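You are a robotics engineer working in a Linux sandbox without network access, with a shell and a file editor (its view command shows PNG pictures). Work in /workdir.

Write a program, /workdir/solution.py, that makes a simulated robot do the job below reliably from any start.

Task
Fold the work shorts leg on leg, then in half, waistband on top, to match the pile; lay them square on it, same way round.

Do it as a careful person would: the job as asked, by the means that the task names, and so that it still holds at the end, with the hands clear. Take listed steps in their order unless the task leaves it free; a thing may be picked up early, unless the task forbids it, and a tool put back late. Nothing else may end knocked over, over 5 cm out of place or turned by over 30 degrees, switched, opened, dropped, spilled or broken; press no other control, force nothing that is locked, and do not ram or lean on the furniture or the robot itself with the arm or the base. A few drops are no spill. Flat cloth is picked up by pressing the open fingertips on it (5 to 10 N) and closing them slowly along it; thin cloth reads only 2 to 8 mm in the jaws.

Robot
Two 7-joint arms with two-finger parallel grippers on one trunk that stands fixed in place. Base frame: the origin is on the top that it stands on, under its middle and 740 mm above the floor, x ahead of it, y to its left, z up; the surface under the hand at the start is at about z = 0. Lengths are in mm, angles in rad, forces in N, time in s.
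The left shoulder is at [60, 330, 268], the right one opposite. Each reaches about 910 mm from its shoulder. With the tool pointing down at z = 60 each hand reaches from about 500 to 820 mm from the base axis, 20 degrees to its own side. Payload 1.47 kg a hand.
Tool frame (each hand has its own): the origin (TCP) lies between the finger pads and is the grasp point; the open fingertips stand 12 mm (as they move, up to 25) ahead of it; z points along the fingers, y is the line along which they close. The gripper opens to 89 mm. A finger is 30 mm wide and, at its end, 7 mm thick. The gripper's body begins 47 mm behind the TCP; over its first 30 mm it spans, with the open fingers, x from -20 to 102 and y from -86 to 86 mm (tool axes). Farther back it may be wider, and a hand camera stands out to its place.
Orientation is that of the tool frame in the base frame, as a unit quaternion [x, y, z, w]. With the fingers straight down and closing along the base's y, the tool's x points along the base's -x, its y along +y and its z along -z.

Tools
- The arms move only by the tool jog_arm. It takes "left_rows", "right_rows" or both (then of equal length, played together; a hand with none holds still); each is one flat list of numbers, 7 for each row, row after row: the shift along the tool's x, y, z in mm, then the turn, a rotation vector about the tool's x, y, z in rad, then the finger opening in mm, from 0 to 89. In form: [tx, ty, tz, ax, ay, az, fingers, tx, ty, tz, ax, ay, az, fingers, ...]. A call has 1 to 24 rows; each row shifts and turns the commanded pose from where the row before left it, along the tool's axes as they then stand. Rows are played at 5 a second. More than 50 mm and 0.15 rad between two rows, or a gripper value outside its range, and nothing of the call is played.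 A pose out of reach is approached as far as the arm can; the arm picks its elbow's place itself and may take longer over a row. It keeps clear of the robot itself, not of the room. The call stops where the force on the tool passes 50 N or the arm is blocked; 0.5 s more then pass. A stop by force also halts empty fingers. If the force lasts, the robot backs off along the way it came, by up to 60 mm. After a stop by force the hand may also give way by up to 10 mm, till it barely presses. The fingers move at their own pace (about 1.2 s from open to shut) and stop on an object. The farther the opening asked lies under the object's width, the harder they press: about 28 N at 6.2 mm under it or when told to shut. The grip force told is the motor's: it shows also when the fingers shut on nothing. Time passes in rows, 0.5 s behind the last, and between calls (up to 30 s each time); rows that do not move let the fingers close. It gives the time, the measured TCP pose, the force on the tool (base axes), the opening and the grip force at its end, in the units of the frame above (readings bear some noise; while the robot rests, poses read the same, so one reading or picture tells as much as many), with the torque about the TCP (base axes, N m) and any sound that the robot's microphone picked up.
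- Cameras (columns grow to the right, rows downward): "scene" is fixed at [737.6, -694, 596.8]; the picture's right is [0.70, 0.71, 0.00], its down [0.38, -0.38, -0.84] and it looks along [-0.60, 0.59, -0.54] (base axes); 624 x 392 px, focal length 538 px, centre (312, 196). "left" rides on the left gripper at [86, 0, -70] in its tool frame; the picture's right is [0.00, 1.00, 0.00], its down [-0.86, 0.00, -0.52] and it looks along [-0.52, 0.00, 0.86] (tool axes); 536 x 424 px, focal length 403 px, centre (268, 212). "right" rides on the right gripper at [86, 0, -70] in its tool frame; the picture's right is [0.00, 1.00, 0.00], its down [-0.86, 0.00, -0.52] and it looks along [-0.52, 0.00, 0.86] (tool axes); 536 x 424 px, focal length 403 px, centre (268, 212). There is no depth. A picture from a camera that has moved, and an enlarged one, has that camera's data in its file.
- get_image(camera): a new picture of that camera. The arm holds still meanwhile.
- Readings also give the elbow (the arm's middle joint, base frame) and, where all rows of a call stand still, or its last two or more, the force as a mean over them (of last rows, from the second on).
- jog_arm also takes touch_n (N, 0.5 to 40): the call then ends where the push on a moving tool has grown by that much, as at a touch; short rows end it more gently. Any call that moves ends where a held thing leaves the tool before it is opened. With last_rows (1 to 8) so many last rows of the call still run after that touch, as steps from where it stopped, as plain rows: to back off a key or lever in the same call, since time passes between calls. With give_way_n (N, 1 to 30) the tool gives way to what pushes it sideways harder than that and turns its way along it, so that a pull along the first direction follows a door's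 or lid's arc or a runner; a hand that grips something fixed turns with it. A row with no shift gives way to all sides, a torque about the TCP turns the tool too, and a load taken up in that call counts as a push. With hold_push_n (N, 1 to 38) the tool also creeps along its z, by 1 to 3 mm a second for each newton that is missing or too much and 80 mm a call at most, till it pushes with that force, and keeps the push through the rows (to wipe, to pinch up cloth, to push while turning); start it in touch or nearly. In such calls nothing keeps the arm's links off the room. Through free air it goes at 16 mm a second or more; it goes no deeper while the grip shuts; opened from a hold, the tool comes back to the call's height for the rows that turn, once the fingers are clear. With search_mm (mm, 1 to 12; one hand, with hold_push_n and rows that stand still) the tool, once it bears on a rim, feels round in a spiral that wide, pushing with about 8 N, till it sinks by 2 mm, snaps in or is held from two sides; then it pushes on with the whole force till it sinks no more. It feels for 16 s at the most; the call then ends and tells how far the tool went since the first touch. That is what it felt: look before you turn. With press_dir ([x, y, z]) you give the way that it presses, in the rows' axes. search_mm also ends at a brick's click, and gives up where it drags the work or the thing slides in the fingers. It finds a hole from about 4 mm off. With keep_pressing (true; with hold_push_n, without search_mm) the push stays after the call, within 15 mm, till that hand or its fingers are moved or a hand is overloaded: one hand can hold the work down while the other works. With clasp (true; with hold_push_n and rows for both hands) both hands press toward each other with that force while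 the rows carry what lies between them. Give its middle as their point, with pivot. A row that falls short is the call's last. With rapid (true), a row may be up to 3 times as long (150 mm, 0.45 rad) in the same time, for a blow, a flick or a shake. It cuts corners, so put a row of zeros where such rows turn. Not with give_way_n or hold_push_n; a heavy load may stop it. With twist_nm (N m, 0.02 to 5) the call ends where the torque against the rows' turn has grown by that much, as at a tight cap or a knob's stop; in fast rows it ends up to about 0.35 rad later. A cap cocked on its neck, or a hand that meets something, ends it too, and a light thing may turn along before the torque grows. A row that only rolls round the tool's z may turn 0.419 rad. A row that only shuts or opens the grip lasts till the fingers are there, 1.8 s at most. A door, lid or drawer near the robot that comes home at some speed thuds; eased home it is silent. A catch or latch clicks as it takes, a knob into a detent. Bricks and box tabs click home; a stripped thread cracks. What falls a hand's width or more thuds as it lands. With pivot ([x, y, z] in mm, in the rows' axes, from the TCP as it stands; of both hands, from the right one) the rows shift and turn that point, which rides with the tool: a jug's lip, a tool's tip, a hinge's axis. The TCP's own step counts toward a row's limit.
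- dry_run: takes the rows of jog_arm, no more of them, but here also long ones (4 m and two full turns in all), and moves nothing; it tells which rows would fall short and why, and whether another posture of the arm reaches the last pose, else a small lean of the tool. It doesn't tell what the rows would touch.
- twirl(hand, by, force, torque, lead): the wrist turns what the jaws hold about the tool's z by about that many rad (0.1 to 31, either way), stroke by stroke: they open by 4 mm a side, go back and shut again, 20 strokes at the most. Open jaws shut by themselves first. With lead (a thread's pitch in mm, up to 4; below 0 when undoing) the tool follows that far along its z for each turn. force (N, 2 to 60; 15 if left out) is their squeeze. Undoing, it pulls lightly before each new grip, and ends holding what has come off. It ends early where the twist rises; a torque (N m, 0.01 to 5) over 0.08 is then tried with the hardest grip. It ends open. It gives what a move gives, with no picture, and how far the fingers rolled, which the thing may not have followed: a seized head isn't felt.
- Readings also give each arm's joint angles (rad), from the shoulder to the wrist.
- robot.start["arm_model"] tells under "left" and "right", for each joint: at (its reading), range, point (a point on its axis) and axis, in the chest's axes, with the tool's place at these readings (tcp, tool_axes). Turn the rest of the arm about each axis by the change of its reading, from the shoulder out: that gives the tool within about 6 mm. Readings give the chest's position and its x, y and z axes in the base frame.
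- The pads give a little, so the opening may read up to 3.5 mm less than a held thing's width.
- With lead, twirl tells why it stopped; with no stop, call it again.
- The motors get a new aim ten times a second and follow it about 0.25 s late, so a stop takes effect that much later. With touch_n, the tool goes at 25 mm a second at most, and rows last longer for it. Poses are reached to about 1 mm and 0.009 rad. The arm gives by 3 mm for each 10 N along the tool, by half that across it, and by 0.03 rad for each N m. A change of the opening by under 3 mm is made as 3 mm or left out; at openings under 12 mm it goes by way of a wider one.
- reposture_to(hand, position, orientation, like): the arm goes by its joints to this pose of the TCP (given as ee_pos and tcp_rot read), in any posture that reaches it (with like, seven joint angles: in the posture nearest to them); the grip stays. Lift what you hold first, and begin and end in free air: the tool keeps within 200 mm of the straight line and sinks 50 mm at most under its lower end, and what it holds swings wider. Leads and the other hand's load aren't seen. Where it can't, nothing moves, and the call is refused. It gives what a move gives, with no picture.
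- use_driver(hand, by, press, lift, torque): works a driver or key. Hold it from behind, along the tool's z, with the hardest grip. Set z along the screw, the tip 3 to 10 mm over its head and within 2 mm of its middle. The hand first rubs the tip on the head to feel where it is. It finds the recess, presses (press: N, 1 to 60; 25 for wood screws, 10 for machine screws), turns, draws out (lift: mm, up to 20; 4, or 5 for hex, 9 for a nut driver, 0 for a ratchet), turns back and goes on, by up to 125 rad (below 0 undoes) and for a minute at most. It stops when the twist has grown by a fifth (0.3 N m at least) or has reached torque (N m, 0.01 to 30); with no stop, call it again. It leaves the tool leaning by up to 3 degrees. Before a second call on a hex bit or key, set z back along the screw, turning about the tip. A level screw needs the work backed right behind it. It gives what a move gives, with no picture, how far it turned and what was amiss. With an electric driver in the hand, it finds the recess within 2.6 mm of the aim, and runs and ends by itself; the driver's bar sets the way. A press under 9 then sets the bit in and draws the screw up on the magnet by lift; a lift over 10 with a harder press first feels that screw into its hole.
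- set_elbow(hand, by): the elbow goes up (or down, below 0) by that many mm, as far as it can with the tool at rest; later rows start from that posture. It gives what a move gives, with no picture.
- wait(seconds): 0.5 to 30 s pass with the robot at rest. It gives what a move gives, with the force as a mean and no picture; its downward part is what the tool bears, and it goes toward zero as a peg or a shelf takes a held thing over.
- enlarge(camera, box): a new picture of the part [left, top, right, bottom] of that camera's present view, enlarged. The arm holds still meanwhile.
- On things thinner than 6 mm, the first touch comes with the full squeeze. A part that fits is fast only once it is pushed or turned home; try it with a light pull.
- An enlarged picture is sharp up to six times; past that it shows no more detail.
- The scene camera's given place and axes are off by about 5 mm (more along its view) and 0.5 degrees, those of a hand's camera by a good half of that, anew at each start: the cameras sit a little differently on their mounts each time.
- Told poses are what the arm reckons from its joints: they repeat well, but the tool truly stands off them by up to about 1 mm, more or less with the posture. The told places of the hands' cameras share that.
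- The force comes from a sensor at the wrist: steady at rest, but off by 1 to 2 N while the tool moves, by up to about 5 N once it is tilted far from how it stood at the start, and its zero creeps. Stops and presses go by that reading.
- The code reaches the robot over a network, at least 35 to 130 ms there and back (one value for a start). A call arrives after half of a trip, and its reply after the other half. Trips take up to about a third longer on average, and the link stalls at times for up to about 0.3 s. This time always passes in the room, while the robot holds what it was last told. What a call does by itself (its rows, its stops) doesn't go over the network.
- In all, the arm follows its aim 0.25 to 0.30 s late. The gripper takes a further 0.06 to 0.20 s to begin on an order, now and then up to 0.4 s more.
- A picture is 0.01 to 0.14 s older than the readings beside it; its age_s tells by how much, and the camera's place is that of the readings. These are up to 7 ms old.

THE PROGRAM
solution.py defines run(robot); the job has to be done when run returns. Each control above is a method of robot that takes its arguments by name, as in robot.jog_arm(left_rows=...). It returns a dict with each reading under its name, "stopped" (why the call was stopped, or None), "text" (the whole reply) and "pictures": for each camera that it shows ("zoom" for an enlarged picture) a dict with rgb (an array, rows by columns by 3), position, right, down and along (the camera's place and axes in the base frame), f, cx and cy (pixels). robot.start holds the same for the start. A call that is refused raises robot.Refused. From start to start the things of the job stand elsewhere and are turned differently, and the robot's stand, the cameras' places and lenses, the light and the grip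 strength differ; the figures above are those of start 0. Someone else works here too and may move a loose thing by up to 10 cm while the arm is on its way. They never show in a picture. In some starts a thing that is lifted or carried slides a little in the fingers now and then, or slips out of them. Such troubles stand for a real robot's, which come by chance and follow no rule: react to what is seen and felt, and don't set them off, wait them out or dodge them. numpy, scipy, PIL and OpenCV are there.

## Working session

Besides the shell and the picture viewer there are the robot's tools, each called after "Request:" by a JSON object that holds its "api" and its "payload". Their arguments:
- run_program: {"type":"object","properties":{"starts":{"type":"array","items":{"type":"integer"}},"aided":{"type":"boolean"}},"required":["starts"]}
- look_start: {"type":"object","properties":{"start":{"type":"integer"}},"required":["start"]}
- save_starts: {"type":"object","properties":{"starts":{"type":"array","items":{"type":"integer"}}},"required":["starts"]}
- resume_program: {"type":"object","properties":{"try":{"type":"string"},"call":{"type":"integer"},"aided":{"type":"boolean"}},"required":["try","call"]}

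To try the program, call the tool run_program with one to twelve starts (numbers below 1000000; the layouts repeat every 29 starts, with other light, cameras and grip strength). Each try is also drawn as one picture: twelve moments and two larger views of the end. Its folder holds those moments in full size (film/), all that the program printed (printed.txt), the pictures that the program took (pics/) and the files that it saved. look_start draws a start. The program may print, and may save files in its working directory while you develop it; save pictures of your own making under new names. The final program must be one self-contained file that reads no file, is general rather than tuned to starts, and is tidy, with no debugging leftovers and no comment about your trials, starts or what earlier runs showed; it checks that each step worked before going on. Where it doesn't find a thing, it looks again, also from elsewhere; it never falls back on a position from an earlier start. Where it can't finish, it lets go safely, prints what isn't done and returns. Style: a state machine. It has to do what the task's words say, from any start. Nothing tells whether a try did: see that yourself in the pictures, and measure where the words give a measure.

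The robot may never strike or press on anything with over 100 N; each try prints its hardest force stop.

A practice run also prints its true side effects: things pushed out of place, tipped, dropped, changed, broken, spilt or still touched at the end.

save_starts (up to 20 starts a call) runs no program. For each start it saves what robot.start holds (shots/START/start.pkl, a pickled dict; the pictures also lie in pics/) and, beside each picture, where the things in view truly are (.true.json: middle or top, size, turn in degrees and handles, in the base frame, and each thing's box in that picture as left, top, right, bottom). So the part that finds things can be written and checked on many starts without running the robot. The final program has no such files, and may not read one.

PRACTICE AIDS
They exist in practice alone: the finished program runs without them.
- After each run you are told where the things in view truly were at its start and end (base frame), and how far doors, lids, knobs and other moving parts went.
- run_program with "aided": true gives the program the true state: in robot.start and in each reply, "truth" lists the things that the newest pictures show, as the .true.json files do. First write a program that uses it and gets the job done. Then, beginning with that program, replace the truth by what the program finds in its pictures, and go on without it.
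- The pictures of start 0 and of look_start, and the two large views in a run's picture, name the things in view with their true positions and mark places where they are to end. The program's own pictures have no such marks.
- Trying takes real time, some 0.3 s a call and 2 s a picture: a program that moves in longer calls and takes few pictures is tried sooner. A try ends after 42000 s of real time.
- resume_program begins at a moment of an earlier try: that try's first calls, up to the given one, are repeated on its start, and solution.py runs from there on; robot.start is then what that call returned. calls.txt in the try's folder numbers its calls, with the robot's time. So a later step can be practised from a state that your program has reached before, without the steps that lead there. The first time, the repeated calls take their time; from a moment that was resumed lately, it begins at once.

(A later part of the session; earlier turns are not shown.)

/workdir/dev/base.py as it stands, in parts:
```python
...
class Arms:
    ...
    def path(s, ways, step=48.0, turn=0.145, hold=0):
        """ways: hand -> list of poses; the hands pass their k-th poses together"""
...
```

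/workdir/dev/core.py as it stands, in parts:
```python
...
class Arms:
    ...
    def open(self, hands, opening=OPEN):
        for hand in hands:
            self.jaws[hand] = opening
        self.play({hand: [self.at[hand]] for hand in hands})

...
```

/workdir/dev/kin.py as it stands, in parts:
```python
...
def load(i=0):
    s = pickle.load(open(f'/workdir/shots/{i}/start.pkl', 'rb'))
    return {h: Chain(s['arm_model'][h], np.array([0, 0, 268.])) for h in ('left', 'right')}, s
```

```bash
cd /workdir && for s in 17 23 13 27 11 0; do echo "== $s"; cut -c1-210 runs/011_start$s/say.txt | sed "s/'//g; s/, /,/g"; done
```

```text
== 17
   0.24 {Oa: [255,-51,2],Ob: [230,-172,1],Wb: [241,-116,13],Wa: [202,-75,1],N: [230,-228,34],c: [288,-98,27]} [([317,421],91.0),([336,423],88.0)]
  heap 0.24 {Oa: [255,-51,2],Ob: [230,-172,1],Wb: [241,-116,13],Wa: [202,-75,1],N: [230,-228,34],c: [288,-98,27]} [([317,421],91.0),([336,423],88.0)]
shut #7 t20 r91 l[261,600,330] w88.7 F[0.0,0.0,-0.1] r[317,-182,37] w7.1 F[0.5,0.0,5.9]
hang #10 t30 r177 l[420,296,457] w88.7 F[-0.2,0.2,0.3] r[422,-416,798] w4.7 F[-0.1,-0.9,-2.4]
  out1hang 0.13 {Oa: [549,-388,386],Ob: [494,-396,405],Wb: [475,-408,645],Wa: [435,-415,594],N: [416,-400,705],c: [473,-419,624]} []
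  out1 0.26 {Oa: [492,-217,2],Ob: [452,-198,1],Wb: [440,-24,37],Wa: [405,-26,1],N: [350,90,2],c: [450,-35,21]} [([317,421],91.0),([336,423],88.0)]
far Oa
shut #21 t55 r347 l[260,600,330] w88.7 F[0.1,0.3,0.0] r[488,-190,36] w10.5 F[-1.2,1.4,8.3]
hang #24 t64 r410 l[420,296,458] w88.7 F[-0.2,0.2,0.4] r[422,-480,797] w8.7 F[-0.4,-0.8,-2.4]
  out2hang 0.08 {Oa: [467,-551,780],Ob: [429,-510,758],Wb: [553,-482,378],Wa: [552,-449,433],N: [398,-415,371],c: [465,-472,604]} []
  out2 0.37 {Oa: [443,94,45],Ob: [388,145,31],Wb: [343,-246,21],Wa: [515,-182,1],N: [424,-173,1],c: [432,-11,16]} [([317,421],91.0),([336,423],88.0)]
far Wb
 ! stop out2 32 stopped in row 14 (right hand): the force on the tool passed its limit at 83 N (the readings are from after th
 ! short out2 32 left hand out of reach,approached as far as the arm can: row 13 (row 13: the arm would meet the other arm; short by 13.0 mm and 0.0 rad)
shut #34 t88 r508 l[386,146,126] w0.0 F[-1.7,3.3,0.2] r[437,58,144] w0.0 F[1.8,-3.0,0.3]
hang #36 t95 r513 l[230,128,560] w0.0 F[-0.1,0.3,0.1] r[228,-385,563] w0.0 F[-0.2,0.1,0.5]
laid #38 t101 r518 l[630,132,39] w0.0 F[-0.3,0.2,-0.1] r[631,-391,41] w0.0 F[-0.2,0.0,-0.1]
  hem 0.37 {Oa: [443,94,45],Ob: [388,145,31],Wb: [343,-246,21],Wa: [515,-182,1],N: [424,-173,1],c: [432,-11,16]} [([317,421],91.0),([336,423],88.0)]
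shut #45 t123 r603 l[493,-161,29] w8.4 F[-0.3,1.5,7.0] r[358,-224,29] w6.8 F[-0.3,-0.9,7.7]
hang #47 t130 r659 l[641,90,534] w5.6 F[0.4,-10.3,-1.3] r[643,-227,534] w5.3 F[-0.4,9.8,0.2]
 ! short waisthang 50 right hand out of reach,approached as far as the arm can: row 1 (row 1: joint 4 at its end (1 is at the shoulder); short by 26.0 mm and 0.0 rad)
laid #50 t137 r724 l[183,96,55] w5.3 F[2.1,-16.5,-0.3] r[203,-239,56] w5.3 F[-1.4,16.3,0.3]
 ! short waisthang 51 left hand out of reach,approached as far as the arm can: row 1 (row 1: the arm cant take that pose from this posture; short by 0.0 mm and 0.052 rad)
  waist 0.85 {Oa: [594,204,2],Ob: [623,-262,3],Wb: [163,-246,20],Wa: [207,92,16],N: [168,-62,26],c: [362,-34,6]} [([317,421],91.0),([336,423],88.0)]
== 23
   0.24 {Oa: [276,-11,2],Ob: [307,-131,1],Wb: [292,-76,13],Wa: [239,-56,1],N: [331,-181,33],c: [327,-39,27]} [([301,391],101.0),([318,389],98.0)]
  heap 0.24 {Oa: [276,-11,2],Ob: [307,-131,1],Wb: [292,-76,13],Wa: [239,-56,1],N: [331,-181,33],c: [327,-39,27]} [([301,391],101.0),([318,389],98.0)]
shut #7 t20 r73 l[260,600,330] w88.9 F[-0.1,-0.1,-0.1] r[240,-21,31] w7.3 F[0.7,-0.6,6.2]
hang #10 t29 r147 l[420,295,457] w88.9 F[-0.9,0.1,-0.8] r[423,-420,796] w6.6 F[0.4,-0.3,-2.3]
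  out1hang 0.12 {Oa: [415,-459,501],Ob: [419,-383,308],Wb: [517,-457,481],Wa: [465,-428,767],N: [455,-491,660],c: [472,-413,607]} []
  out1 0.29 {Oa: [333,-140,12],Ob: [378,-208,1],Wb: [492,-172,13],Wa: [436,93,9],N: [456,-53,37],c: [433,-39,19]} [([301,391],101.0),([318,389],98.0)]
far Ob
shut #21 t55 r311 l[260,600,330] w88.9 F[0.0,-0.2,-0.1] r[389,-184,33] w6.6 F[0.0,1.5,7.6]
hang #24 t64 r369 l[421,296,456] w88.9 F[-0.8,0.4,-0.8] r[422,-482,796] w3.8 F[0.4,-0.5,-2.6]
  out2hang 0.12 {Oa: [433,-538,230],Ob: [478,-545,690],Wb: [481,-419,501],Wa: [483,-502,280],N: [529,-572,412],c: [454,-491,509]} []
  out2 0.48 {Oa: [416,-383,6],Ob: [372,44,28],Wb: [431,-67,1],Wa: [435,-262,2],N: [537,-227,13],c: [413,-110,14]} [([301,391],101.0),([318,389],98.0)]
far Oa
shut #34 t88 r509 l[380,19,29] w4.9 F[-0.5,-0.6,8.0] r[418,-358,28] w8.0 F[-1.2,1.0,7.7]
 ! stop out2 35 stopped in row 16 (left hand): the held thing left the tool; the commanded pose is now the measured one
hang #36 t94 r546 l[228,128,557] w0.0 F[0.3,-0.3,-0.2] r[232,-390,557] w2.8 F[0.2,0.0,-2.5]
laid #38 t100 r581 l[629,128,42] w0.0 F[0.2,-0.1,-0.1] r[630,-389,41] w2.8 F[0.2,0.1,-2.4]
  hem 0.17 {Oa: [706,-474,-697],Ob: [624,-315,-739],Wb: [588,-343,-739],Wa: [566,-299,-737],N: [585,-431,-738],c: [637,-377,-705]} [([301,391],101.0),([318,389],98.0)]
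 ! short hem 43 left hand out of reach,approached as far as the arm can: row 19 (row 19: the arm is stretched; short by 22.0 mm and 0.035 rad)
shut #45 t118 r605 l[546,-175,151] w0.0 F[0.1,-0.2,0.3] r[580,-300,194] w0.0 F[0.2,0.3,0.5]
 ! short hem 46 left hand out of reach,approached as far as the arm can: row 1 (row 1: joint 4 at its end (1 is at the shoulder); short by 10.0 mm and 0.07 rad)
hang #47 t121 r608 l[546,-176,146] w0.0 F[0.8,2.4,0.0] r[579,-299,155] w0.0 F[-0.7,-2.2,0.5]
 ! short waisthang 49 left hand out of reach,approached as far as the arm can: row 1 (row 1: joint 4 at its end (1 is at the shoulder); short by 27.0 mm and 0.052 rad)
 ! short waisthang 50 left hand out of reach,approached as far as the arm can: row 2 (row 2: joint 4 at its end (1 is at the shoulder); short by 31.0 mm and 0.052 rad)
laid #50 t123 r611 l[521,-184,135] w0.0 F[0.3,-0.1,0.1] r[535,-308,146] w0.0 F[0.2,0.5,0.4]
 ! short waisthang 52 left hand out of reach,approached as far as the arm can: row 2 (row 2: the arm is stretched; short by 12.0 mm and 0.0 rad)
  waist 0.17 {Oa: [706,-474,-697],Ob: [624,-315,-739],Wb: [588,-343,-739],Wa: [566,-299,-737],N: [585,-431,-738],c: [637,-377,-705]} [([301,391],101.0),([318,389],98.0)]
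== 13
   0.24 {Oa: [352,-26,2],Ob: [336,-149,1],Wb: [343,-92,13],Wa: [301,-54,1],N: [339,-205,34],c: [388,-71,27]} []
  heap 0.24 {Oa: [352,-26,2],Ob: [336,-149,1],Wb: [343,-92,13],Wa: [301,-54,1],N: [339,-205,34],c: [388,-71,27]} [([365,448],105.0),([384,445],102.0)]
shut #7 t20 r86 l[260,600,330] w88.8 F[0.1,-0.1,-0.2] r[393,18,36] w7.1 F[0.3,-0.8,7.0]
hang #10 t28 r158 l[420,296,457] w88.8 F[0.0,-0.7,0.0] r[422,-424,795] w6.0 F[0.5,0.4,-2.1]
  out1hang 0.12 {Oa: [524,-420,543],Ob: [497,-396,353],Wb: [415,-461,406],Wa: [467,-329,571],N: [339,-367,549],c: [453,-428,595]} []
  out1 0.25 {Oa: [444,-83,14],Ob: [401,-196,3],Wb: [378,-211,1],Wa: [389,18,1],N: [278,-72,6],c: [406,-39,22]} [([365,448],105.0),([384,445],102.0)]
far Wb
shut #21 t54 r323 l[259,600,330] w88.8 F[0.1,0.0,0.1] r[402,-170,36] w8.1 F[-0.7,1.8,8.1]
hang #24 t63 r401 l[420,296,457] w88.8 F[0.1,-0.4,0.1] r[422,-480,798] w6.9 F[0.3,0.3,-2.1]
  out2hang 0.1 {Oa: [501,-435,238],Ob: [376,-518,616],Wb: [454,-521,763],Wa: [419,-437,477],N: [395,-427,651],c: [462,-483,577]} []
  out2 0.36 {Oa: [497,-276,2],Ob: [286,29,8],Wb: [375,221,13],Wa: [355,-102,1],N: [334,46,2],c: [418,-40,16]} [([365,448],105.0),([384,445],102.0)]
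far Oa
shut #34 t96 r616 l[308,16,28] w3.9 F[0.5,1.6,7.8] r[490,-251,32] w6.0 F[-0.9,2.4,6.8]
hang #36 t102 r661 l[231,126,558] w4.4 F[-0.2,-5.5,-0.8] r[230,-387,557] w4.8 F[0.0,5.1,-1.9]
laid #38 t107 r703 l[632,130,44] w4.4 F[-0.1,-5.6,-0.2] r[631,-392,42] w4.8 F[-0.3,5.4,-0.5]
  hem 0.38 {Oa: [543,-461,0],Ob: [602,-11,-316],Wb: [447,-11,4],Wa: [410,-153,1],N: [450,-202,10],c: [548,-178,-46]} [([365,448],105.0),([384,445],102.0)]
shut #46 t129 r789 l[465,-20,27] w4.8 F[0.9,1.3,7.8] r[446,-150,34] w7.1 F[-1.1,-3.1,7.9]
 ! stop hem 47 stopped in row 14 (left hand): the force on the tool passed its limit at 57 N (the readings are from after the
hang #48 t134 r818 l[534,-3,481] w3.9 F[0.2,-0.2,-1.0] r[517,-153,491] w3.7 F[-0.2,0.0,-1.2]
 ! stop waisthang 50 stopped in row 4 (right hand): the force on the tool passed its limit at 64 N (the readings are from after the
laid #50 t135 r826 l[564,4,498] w3.9 F[-1.0,-1.3,-0.4] r[553,-151,511] w3.7 F[0.4,-0.1,-1.3]
 ! short waisthang 52 left hand out of reach,approached as far as the arm can: row 2 (row 2: the arm is stretched; short by 22.0 mm and 0.0 rad)
  waist 0.2 {Oa: [536,-212,1],Ob: [553,36,8],Wb: [595,62,20],Wa: [484,-121,38],N: [489,-95,13],c: [550,-108,21]} [([365,448],105.0),([384,445],102.0)]
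== 27
   0.24 {Oa: [350,43,2],Ob: [306,-75,1],Wb: [326,-20,13],Wa: [294,27,1],N: [297,-129,33],c: [375,-10,27]} [([322,342],98.0),([340,341],95.0)]
  heap 0.24 {Oa: [350,43,2],Ob: [306,-75,1],Wb: [326,-20,13],Wa: [294,27,1],N: [297,-129,33],c: [375,-10,27]} [([322,342],98.0),([340,341],95.0)]
shut #7 t21 r88 l[261,600,330] w88.9 F[-0.2,-0.1,0.3] r[344,75,35] w7.4 F[1.2,1.6,8.4]
hang #10 t30 r168 l[420,295,458] w88.9 F[-0.8,-1.4,0.1] r[424,-416,799] w5.5 F[0.3,0.2,-2.5]
  out1hang 0.11 {Oa: [493,-394,737],Ob: [499,-442,290],Wb: [406,-398,405],Wa: [477,-373,637],N: [475,-345,574],c: [447,-426,595]} [([322,342],98.0)]
  out1 0.3 {Oa: [455,60,5],Ob: [421,-240,1],Wb: [372,-136,5],Wa: [432,-17,1],N: [392,48,9],c: [387,-31,19]} [([322,342],98.0),([340,341],95.0)]
far Ob
shut #21 t57 r327 l[260,600,330] w88.9 F[-0.1,0.0,-0.2] r[420,-215,33] w5.1 F[-0.2,2.3,6.9]
hang #24 t65 r392 l[420,296,457] w88.9 F[-0.7,-1.6,0.1] r[422,-479,798] w4.7 F[0.2,0.2,-2.5]
  out2hang 0.11 {Oa: [450,-481,252],Ob: [453,-559,755],Wb: [471,-576,452],Wa: [451,-405,278],N: [488,-455,379],c: [461,-481,516]} [([322,342],98.0)]
  out2 0.34 {Oa: [411,-311,1],Ob: [411,95,55],Wb: [323,-180,31],Wa: [483,-266,14],N: [456,-236,25],c: [411,-105,19]} [([322,342],98.0),([340,341],95.0)]
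far Oa
shut #34 t91 r566 l[412,70,39] w3.5 F[0.2,1.6,7.0] r[412,-287,32] w4.7 F[-1.2,0.1,7.5]
hang #36 t96 r621 l[234,129,558] w3.5 F[-0.4,-1.7,-1.0] r[231,-389,557] w4.3 F[0.2,2.0,-1.2]
laid #38 t103 r676 l[632,129,43] w3.5 F[-0.2,-0.6,-0.4] r[631,-390,42] w4.3 F[0.2,1.2,-0.6]
  hem 0.38 {Oa: [741,-175,-724],Ob: [593,83,-721],Wb: [627,-280,-739],Wa: [605,-503,-731],N: [605,-401,-727],c: [641,-219,-724]} [([322,342],98.0),([340,341],95.0)]
 ! short hem 43 left hand out of reach,approached as far as the arm can: row 19 (row 19: the arm is stretched; short by 21.0 mm and 0.052 rad)
 ! short hem 45 left hand out of reach,approached as far as the arm can: row 5 (row 5: the arm is stretched; short by 4.0 mm and 0.0 rad)
 ! short hem 46 left hand out of reach,approached as far as the arm can: row 1 (row 1: the arm is stretched; short by 4.0 mm and 0.0 rad)
shut #47 t123 r707 l[585,-157,104] w0.0 F[-0.7,0.2,0.1] r[603,-439,139] w0.0 F[-0.1,0.5,0.1]
 ! short hem 48 left hand out of reach,approached as far as the arm can: row 1 (row 1: joint 4 at its end (1 is at the shoulder); short by 4.0 mm and 0.07 rad)
hang #49 t126 r708 l[586,-158,108] w0.0 F[-0.3,0.0,-0.1] r[602,-439,129] w0.0 F[0.1,0.3,0.3]
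 ! short waisthang 51 left hand out of reach,approached as far as the arm can: row 1 (row 1: joint 4 at its end (1 is at the shoulder); short by 25.0 mm and 0.035 rad)
 ! short waisthang 52 left hand out of reach,approached as far as the arm can: row 1 (row 1: joint 4 at its end (1 is at the shoulder); short by 12.0 mm and 0.017 rad)
laid #52 t128 r712 l[572,-159,105] w0.0 F[-0.2,0.0,-0.3] r[580,-430,138] w0.0 F[-0.1,0.2,0.3]
  waist 0.38 {Oa: [741,-175,-724],Ob: [593,83,-721],Wb: [627,-280,-739],Wa: [605,-503,-731],N: [605,-401,-727],c: [641,-219,-724]} [([322,342],98.0),([340,341],95.0)]
== 11
   0.24 {Oa: [274,-16,2],Ob: [283,-140,1],Wb: [278,-83,13],Wa: [230,-54,1],N: [297,-193,34],c: [318,-52,27]} [([321,357],73.0),([331,342],70.0)]
  heap 0.24 {Oa: [274,-16,2],Ob: [283,-140,1],Wb: [278,-83,13],Wa: [230,-54,1],N: [297,-193,34],c: [318,-52,27]} [([321,357],73.0),([331,342],70.0)]
shut #7 t22 r86 l[259,601,330] w88.8 F[0.1,0.2,-0.1] r[297,37,37] w9.6 F[-1.5,0.2,7.7]
hang #10 t32 r166 l[419,297,457] w88.8 F[0.2,0.8,0.7] r[420,-420,798] w5.6 F[-0.8,1.7,-1.5]
  out1hang 0.11 {Oa: [530,-387,573],Ob: [536,-419,366],Wb: [402,-460,404],Wa: [430,-357,569],N: [423,-367,535],c: [461,-426,603]} [([321,357],73.0)]
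  out1 0.33 {Oa: [455,-50,1],Ob: [454,-216,2],Wb: [348,-170,7],Wa: [349,-26,1],N: [234,-41,1],c: [402,-39,18]} [([321,357],73.0),([331,342],70.0)]
far Ob
shut #21 t58 r315 l[260,600,331] w88.8 F[0.0,-0.1,-0.2] r[449,-193,32] w4.8 F[0.9,-0.8,6.0]
hang #24 t66 r380 l[420,295,457] w88.8 F[0.3,1.0,0.4] r[425,-479,798] w4.8 F[-0.7,2.0,-1.5]
  out2hang 0.11 {Oa: [504,-428,266],Ob: [446,-505,777],Wb: [405,-548,370],Wa: [535,-388,270],N: [393,-447,333],c: [473,-484,490]} [([321,357],73.0)]
  out2 0.29 {Oa: [460,-247,2],Ob: [426,131,21],Wb: [323,-255,1],Wa: [488,-205,1],N: [411,-108,1],c: [416,-119,19]} [([316,369],73.0),([331,342],70.0)]
far Wb
shut #34 t92 r560 l[428,108,35] w6.4 F[-1.0,1.1,6.9] r[455,-224,38] w3.6 F[-0.7,0.7,6.7]
hang #36 t99 r627 l[227,128,558] w3.6 F[0.1,-16.2,-1.1] r[230,-387,556] w3.6 F[0.0,16.3,-1.2]
laid #38 t104 r679 l[627,134,41] w3.6 F[-0.1,-18.6,-0.3] r[632,-387,40] w4.0 F[-0.3,19.0,-0.3]
 ! short hemhang 39 left hand out of reach,approached as far as the arm can: row 1 (row 1: the arm cant take that pose from this posture; short by 0.0 mm and 0.052 rad)
  hem 0.34 {Oa: [811,-227,-723],Ob: [604,-22,-735],Wb: [691,-74,-724],Wa: [468,-292,-721],N: [578,-219,-708],c: [597,-139,-721]} [([316,369],73.0),([331,342],70.0)]
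 ! short hem 43 left hand out of reach,approached as far as the arm can: row 18 (row 18: the arm is stretched; short by 20.0 mm and 0.0 rad)
shut #46 t130 r726 l[662,-68,-18] w0.0 F[0.0,0.1,0.0] r[466,-262,24] w0.0 F[-2.6,-0.1,8.9]
hang #48 t136 r730 l[639,99,540] w0.0 F[-0.5,-0.2,0.7] r[638,-240,539] w0.0 F[-0.5,1.1,0.5]
 ! short waisthang 51 right hand out of reach,approached as far as the arm can: row 1 (row 1: joint 4 at its end (1 is at the shoulder); short by 26.0 mm and 0.0 rad)
laid #51 t144 r736 l[179,97,46] w0.0 F[0.0,0.3,-0.2] r[204,-239,54] w0.0 F[-0.1,0.0,-0.1]
  waist 0.34 {Oa: [811,-227,-723],Ob: [604,-22,-735],Wb: [691,-74,-724],Wa: [468,-292,-721],N: [578,-219,-708],c: [597,-139,-721]} [([316,369],73.0),([331,342],70.0)]
== 0
   0.24 {Oa: [272,-307,2],Ob: [283,-432,1],Wb: [278,-374,13],Wa: [229,-346,1],N: [298,-485,34],c: [318,-344,27]} [([227,42],89.0),([247,43],87.0)]
  heap 0.24 {Oa: [272,-307,2],Ob: [283,-432,1],Wb: [278,-374,13],Wa: [229,-346,1],N: [298,-485,34],c: [318,-344,27]} []
shut #7 t22 r83 l[260,601,330] w88.8 F[-0.1,-0.1,-0.1] r[404,-311,32] w9.2 F[-0.7,1.2,7.6]
hang #10 t30 r147 l[420,295,457] w88.8 F[0.2,-0.1,0.2] r[420,-417,798] w7.5 F[0.2,0.5,-2.8]
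  out1hang 0.11 {Oa: [498,-514,656],Ob: [452,-504,586],Wb: [476,-438,385],Wa: [499,-346,379],N: [374,-417,432],c: [450,-417,595]} []
  out1 0.3 {Oa: [500,-20,29],Ob: [444,-62,77],Wb: [361,-219,6],Wa: [444,-142,1],N: [334,-86,44],c: [406,-32,26]} []
far Wb
shut #21 t54 r315 l[260,600,330] w88.8 F[-0.2,0.1,0.3] r[426,-46,43] w8.5 F[-1.8,-0.3,7.4]
hang #24 t63 r393 l[419,296,458] w88.8 F[-0.1,-0.1,-0.2] r[422,-478,798] w7.2 F[0.2,0.3,-2.6]
  out2hang 0.09 {Oa: [475,-532,801],Ob: [428,-482,799],Wb: [408,-474,371],Wa: [398,-537,514],N: [551,-526,431],c: [466,-481,625]} []
  out2 0.32 {Oa: [517,139,29],Ob: [429,192,21],Wb: [341,-231,11],Wa: [368,-121,52],N: [515,-201,22],c: [444,-2,18]} []
far Wb
shut #34 t91 r607 l[431,169,33] w6.0 F[-1.2,-1.4,6.8] r[512,115,34] w7.5 F[0.0,-0.7,7.1]
 ! stop out2 35 stopped in row 12 (right hand): the held thing left the tool; the commanded pose is now the measured one
hang #36 t96 r642 l[324,146,411] w4.4 F[0.1,-0.5,-1.9] r[458,-42,409] w0.0 F[-0.3,0.2,-0.1]
laid #39 t104 r708 l[630,131,40] w4.4 F[-1.0,-0.2,2.0] r[630,-390,40] w0.0 F[-0.5,0.1,-0.2]
  hem 0.34 {Oa: [612,41,-13],Ob: [638,125,1],Wb: [191,203,42],Wa: [330,182,76],N: [258,33,60],c: [450,131,24]} []
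 ! stop hem 44 stopped in row 15 (right hand): the force on the tool passed its limit at 69 N (the readings are from after th
shut #46 t124 r744 l[213,243,130] w0.0 F[0.2,5.7,-1.2] r[328,183,152] w0.0 F[-0.6,-5.3,1.1]
hang #48 t131 r750 l[635,87,538] w0.0 F[-0.1,0.0,0.0] r[641,-233,543] w0.0 F[-0.1,0.7,-0.1]
 ! short waisthang 51 right hand out of reach,approached as far as the arm can: row 1 (row 1: joint 2,4 at its end (1 is at the shoulder); short by 22.0 mm and 0.0 rad)
laid #51 t140 r765 l[183,98,55] w0.0 F[9.9,1.9,14.8] r[200,-240,54] w0.0 F[-0.3,0.3,-0.2]
  waist 0.34 {Oa: [613,41,-13],Ob: [638,125,2],Wb: [188,203,45],Wa: [326,182,76],N: [254,34,60],c: [449,131,24]} []
```

```bash
cd /workdir && python3 dev/show.py 4 0.72 out1,out2hang,out2,hemhang runs/011_start23 runs/011_start27 runs/011_start11 runs/011_start17
```

```text
(no output)
```

View /workdir/dev/a.png

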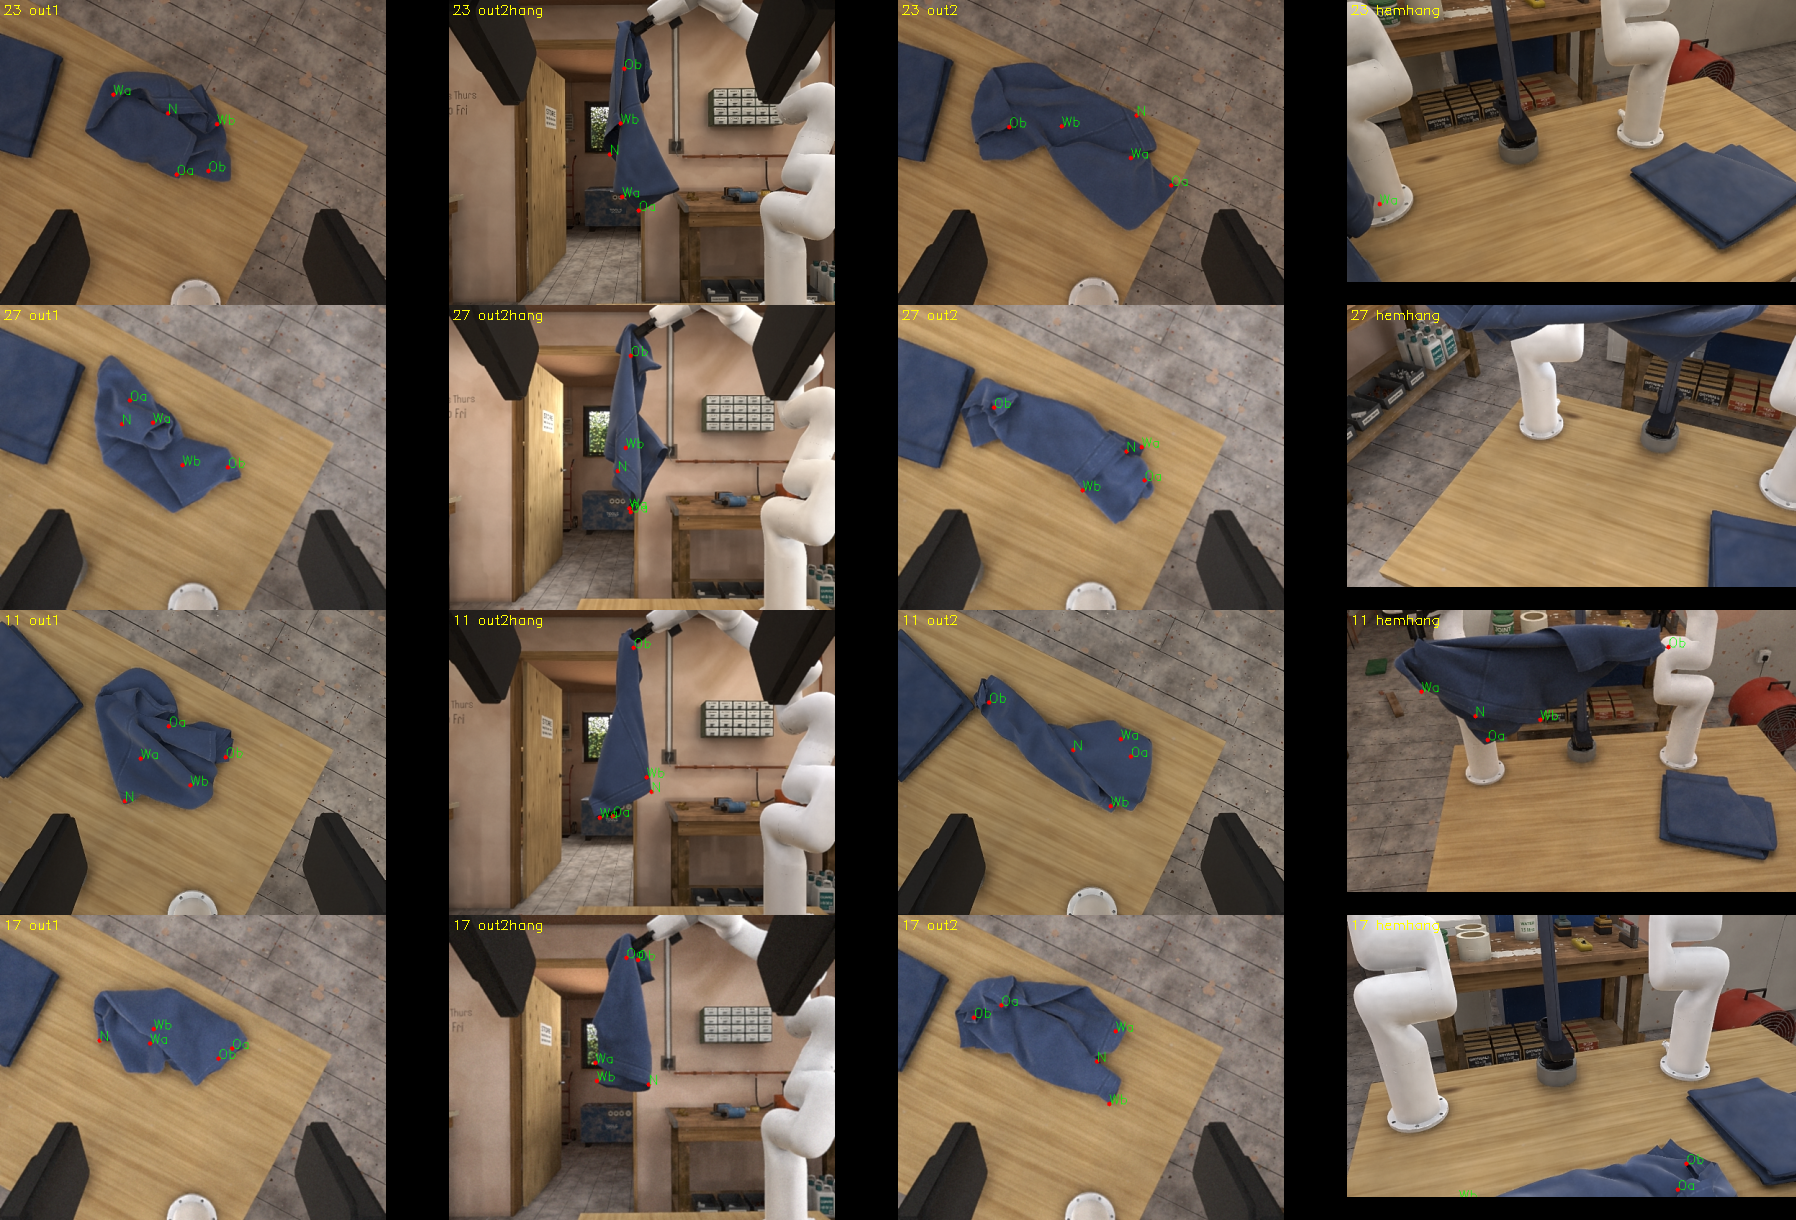

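```bash
cd /workdir
python3 - <<'E'
import sys,pickle,glob; sys.path.insert(0,'dev')
from core import *
ims=[]
for s,tag in ((23,'out2hang'),(11,'out2hang'),(0,'out1hang'),(17,'waist')):
    it=[i for i in pickle.load(open(f'runs/011_start{s}/log.pkl','rb')) if i['tag']==tag][0]
    rgb=it['pic']['rgb'][:,:,:3]
    f=cv2.GaussianBlur(rgb.astype(np.float32),(0,0),0.8)+4
    b=np.log(f[...,2]/f[...,0])
    v=cv2.applyColorMap(np.clip((b+0.5)/1.2*255,0,255).astype(np.uint8),cv2.COLORMAP_TURBO)
    v[b>0.2]//=1
    ims.append(np.vstack([rgb[:,:,::-1],v]))
cv2.imwrite('dev/a.png',cv2.resize(np.hstack(ims),None,fx=.75,fy=.75,interpolation=cv2.INTER_AREA))
# colour stats on the survey pictures
for i in (0,1,2,4,6,8,12,13,16,22,24,26):
    d=pickle.load(open(f'runs/006_start{i}/survey.pkl','rb'))
    o=[]
    for p in d['pics'][:2]:
        f=cv2.GaussianBlur(p['rgb'][:,:,:3].astype(np.float32),(0,0),0.8)+4
        b=np.log(f[...,2]/f[...,0])[:280]
        fl=b[(b>-0.38)&(b<0.15)]
        o.append('cloth %.2f/%.2f wood %.2f/%.2f floor %.2f/%.2f'%(*np.percentile(b[b>0.15],[5,50]),*np.percentile(b[b<-0.42],[50,95]),*np.percentile(fl,[3,97])))
    print(i,' | '.join(o))
E
```

```text
0 cloth 0.32/0.40 wood -0.65/-0.59 floor -0.29/-0.20 | cloth 0.21/0.31 wood -0.73/-0.59 floor -0.36/-0.28
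1 cloth 0.25/0.36 wood -0.68/-0.53 floor -0.33/-0.24 | cloth 0.24/0.39 wood -0.65/-0.58 floor -0.32/-0.21
2 cloth 0.37/0.53 wood -0.53/-0.49 floor -0.28/-0.08 | cloth 0.30/0.46 wood -0.54/-0.50 floor -0.25/-0.11
4 cloth 0.36/0.51 wood -0.54/-0.50 floor -0.29/-0.10 | cloth 0.28/0.45 wood -0.57/-0.52 floor -0.27/-0.13
6 cloth 0.35/0.49 wood -0.56/-0.51 floor -0.28/-0.10 | cloth 0.28/0.42 wood -0.59/-0.55 floor -0.27/-0.13
8 cloth 0.36/0.50 wood -0.57/-0.52 floor -0.25/-0.11 | cloth 0.36/0.50 wood -0.56/-0.52 floor -0.23/-0.10
12 cloth 0.34/0.46 wood -0.59/-0.55 floor -0.29/-0.14 | cloth 0.26/0.37 wood -0.63/-0.58 floor -0.30/-0.18
13 cloth 0.34/0.49 wood -0.54/-0.49 floor -0.28/-0.10 | cloth 0.26/0.43 wood -0.58/-0.54 floor -0.27/-0.15
16 cloth 0.35/0.46 wood -0.59/-0.54 floor -0.26/-0.13 | cloth 0.27/0.41 wood -0.62/-0.57 floor -0.28/-0.17
22 cloth 0.32/0.40 wood -0.70/-0.64 floor -0.32/-0.17 | cloth 0.20/0.33 wood -0.68/-0.63 floor -0.29/-0.14
24 cloth 0.43/0.52 wood -0.54/-0.50 floor -0.26/-0.08 | cloth 0.23/0.41 wood -0.59/-0.54 floor -0.25/-0.11
26 cloth 0.49/0.58 wood -0.48/-0.44 floor -0.18/-0.03 | cloth 0.32/0.47 wood -0.57/-0.52 floor -0.28/-0.13
```

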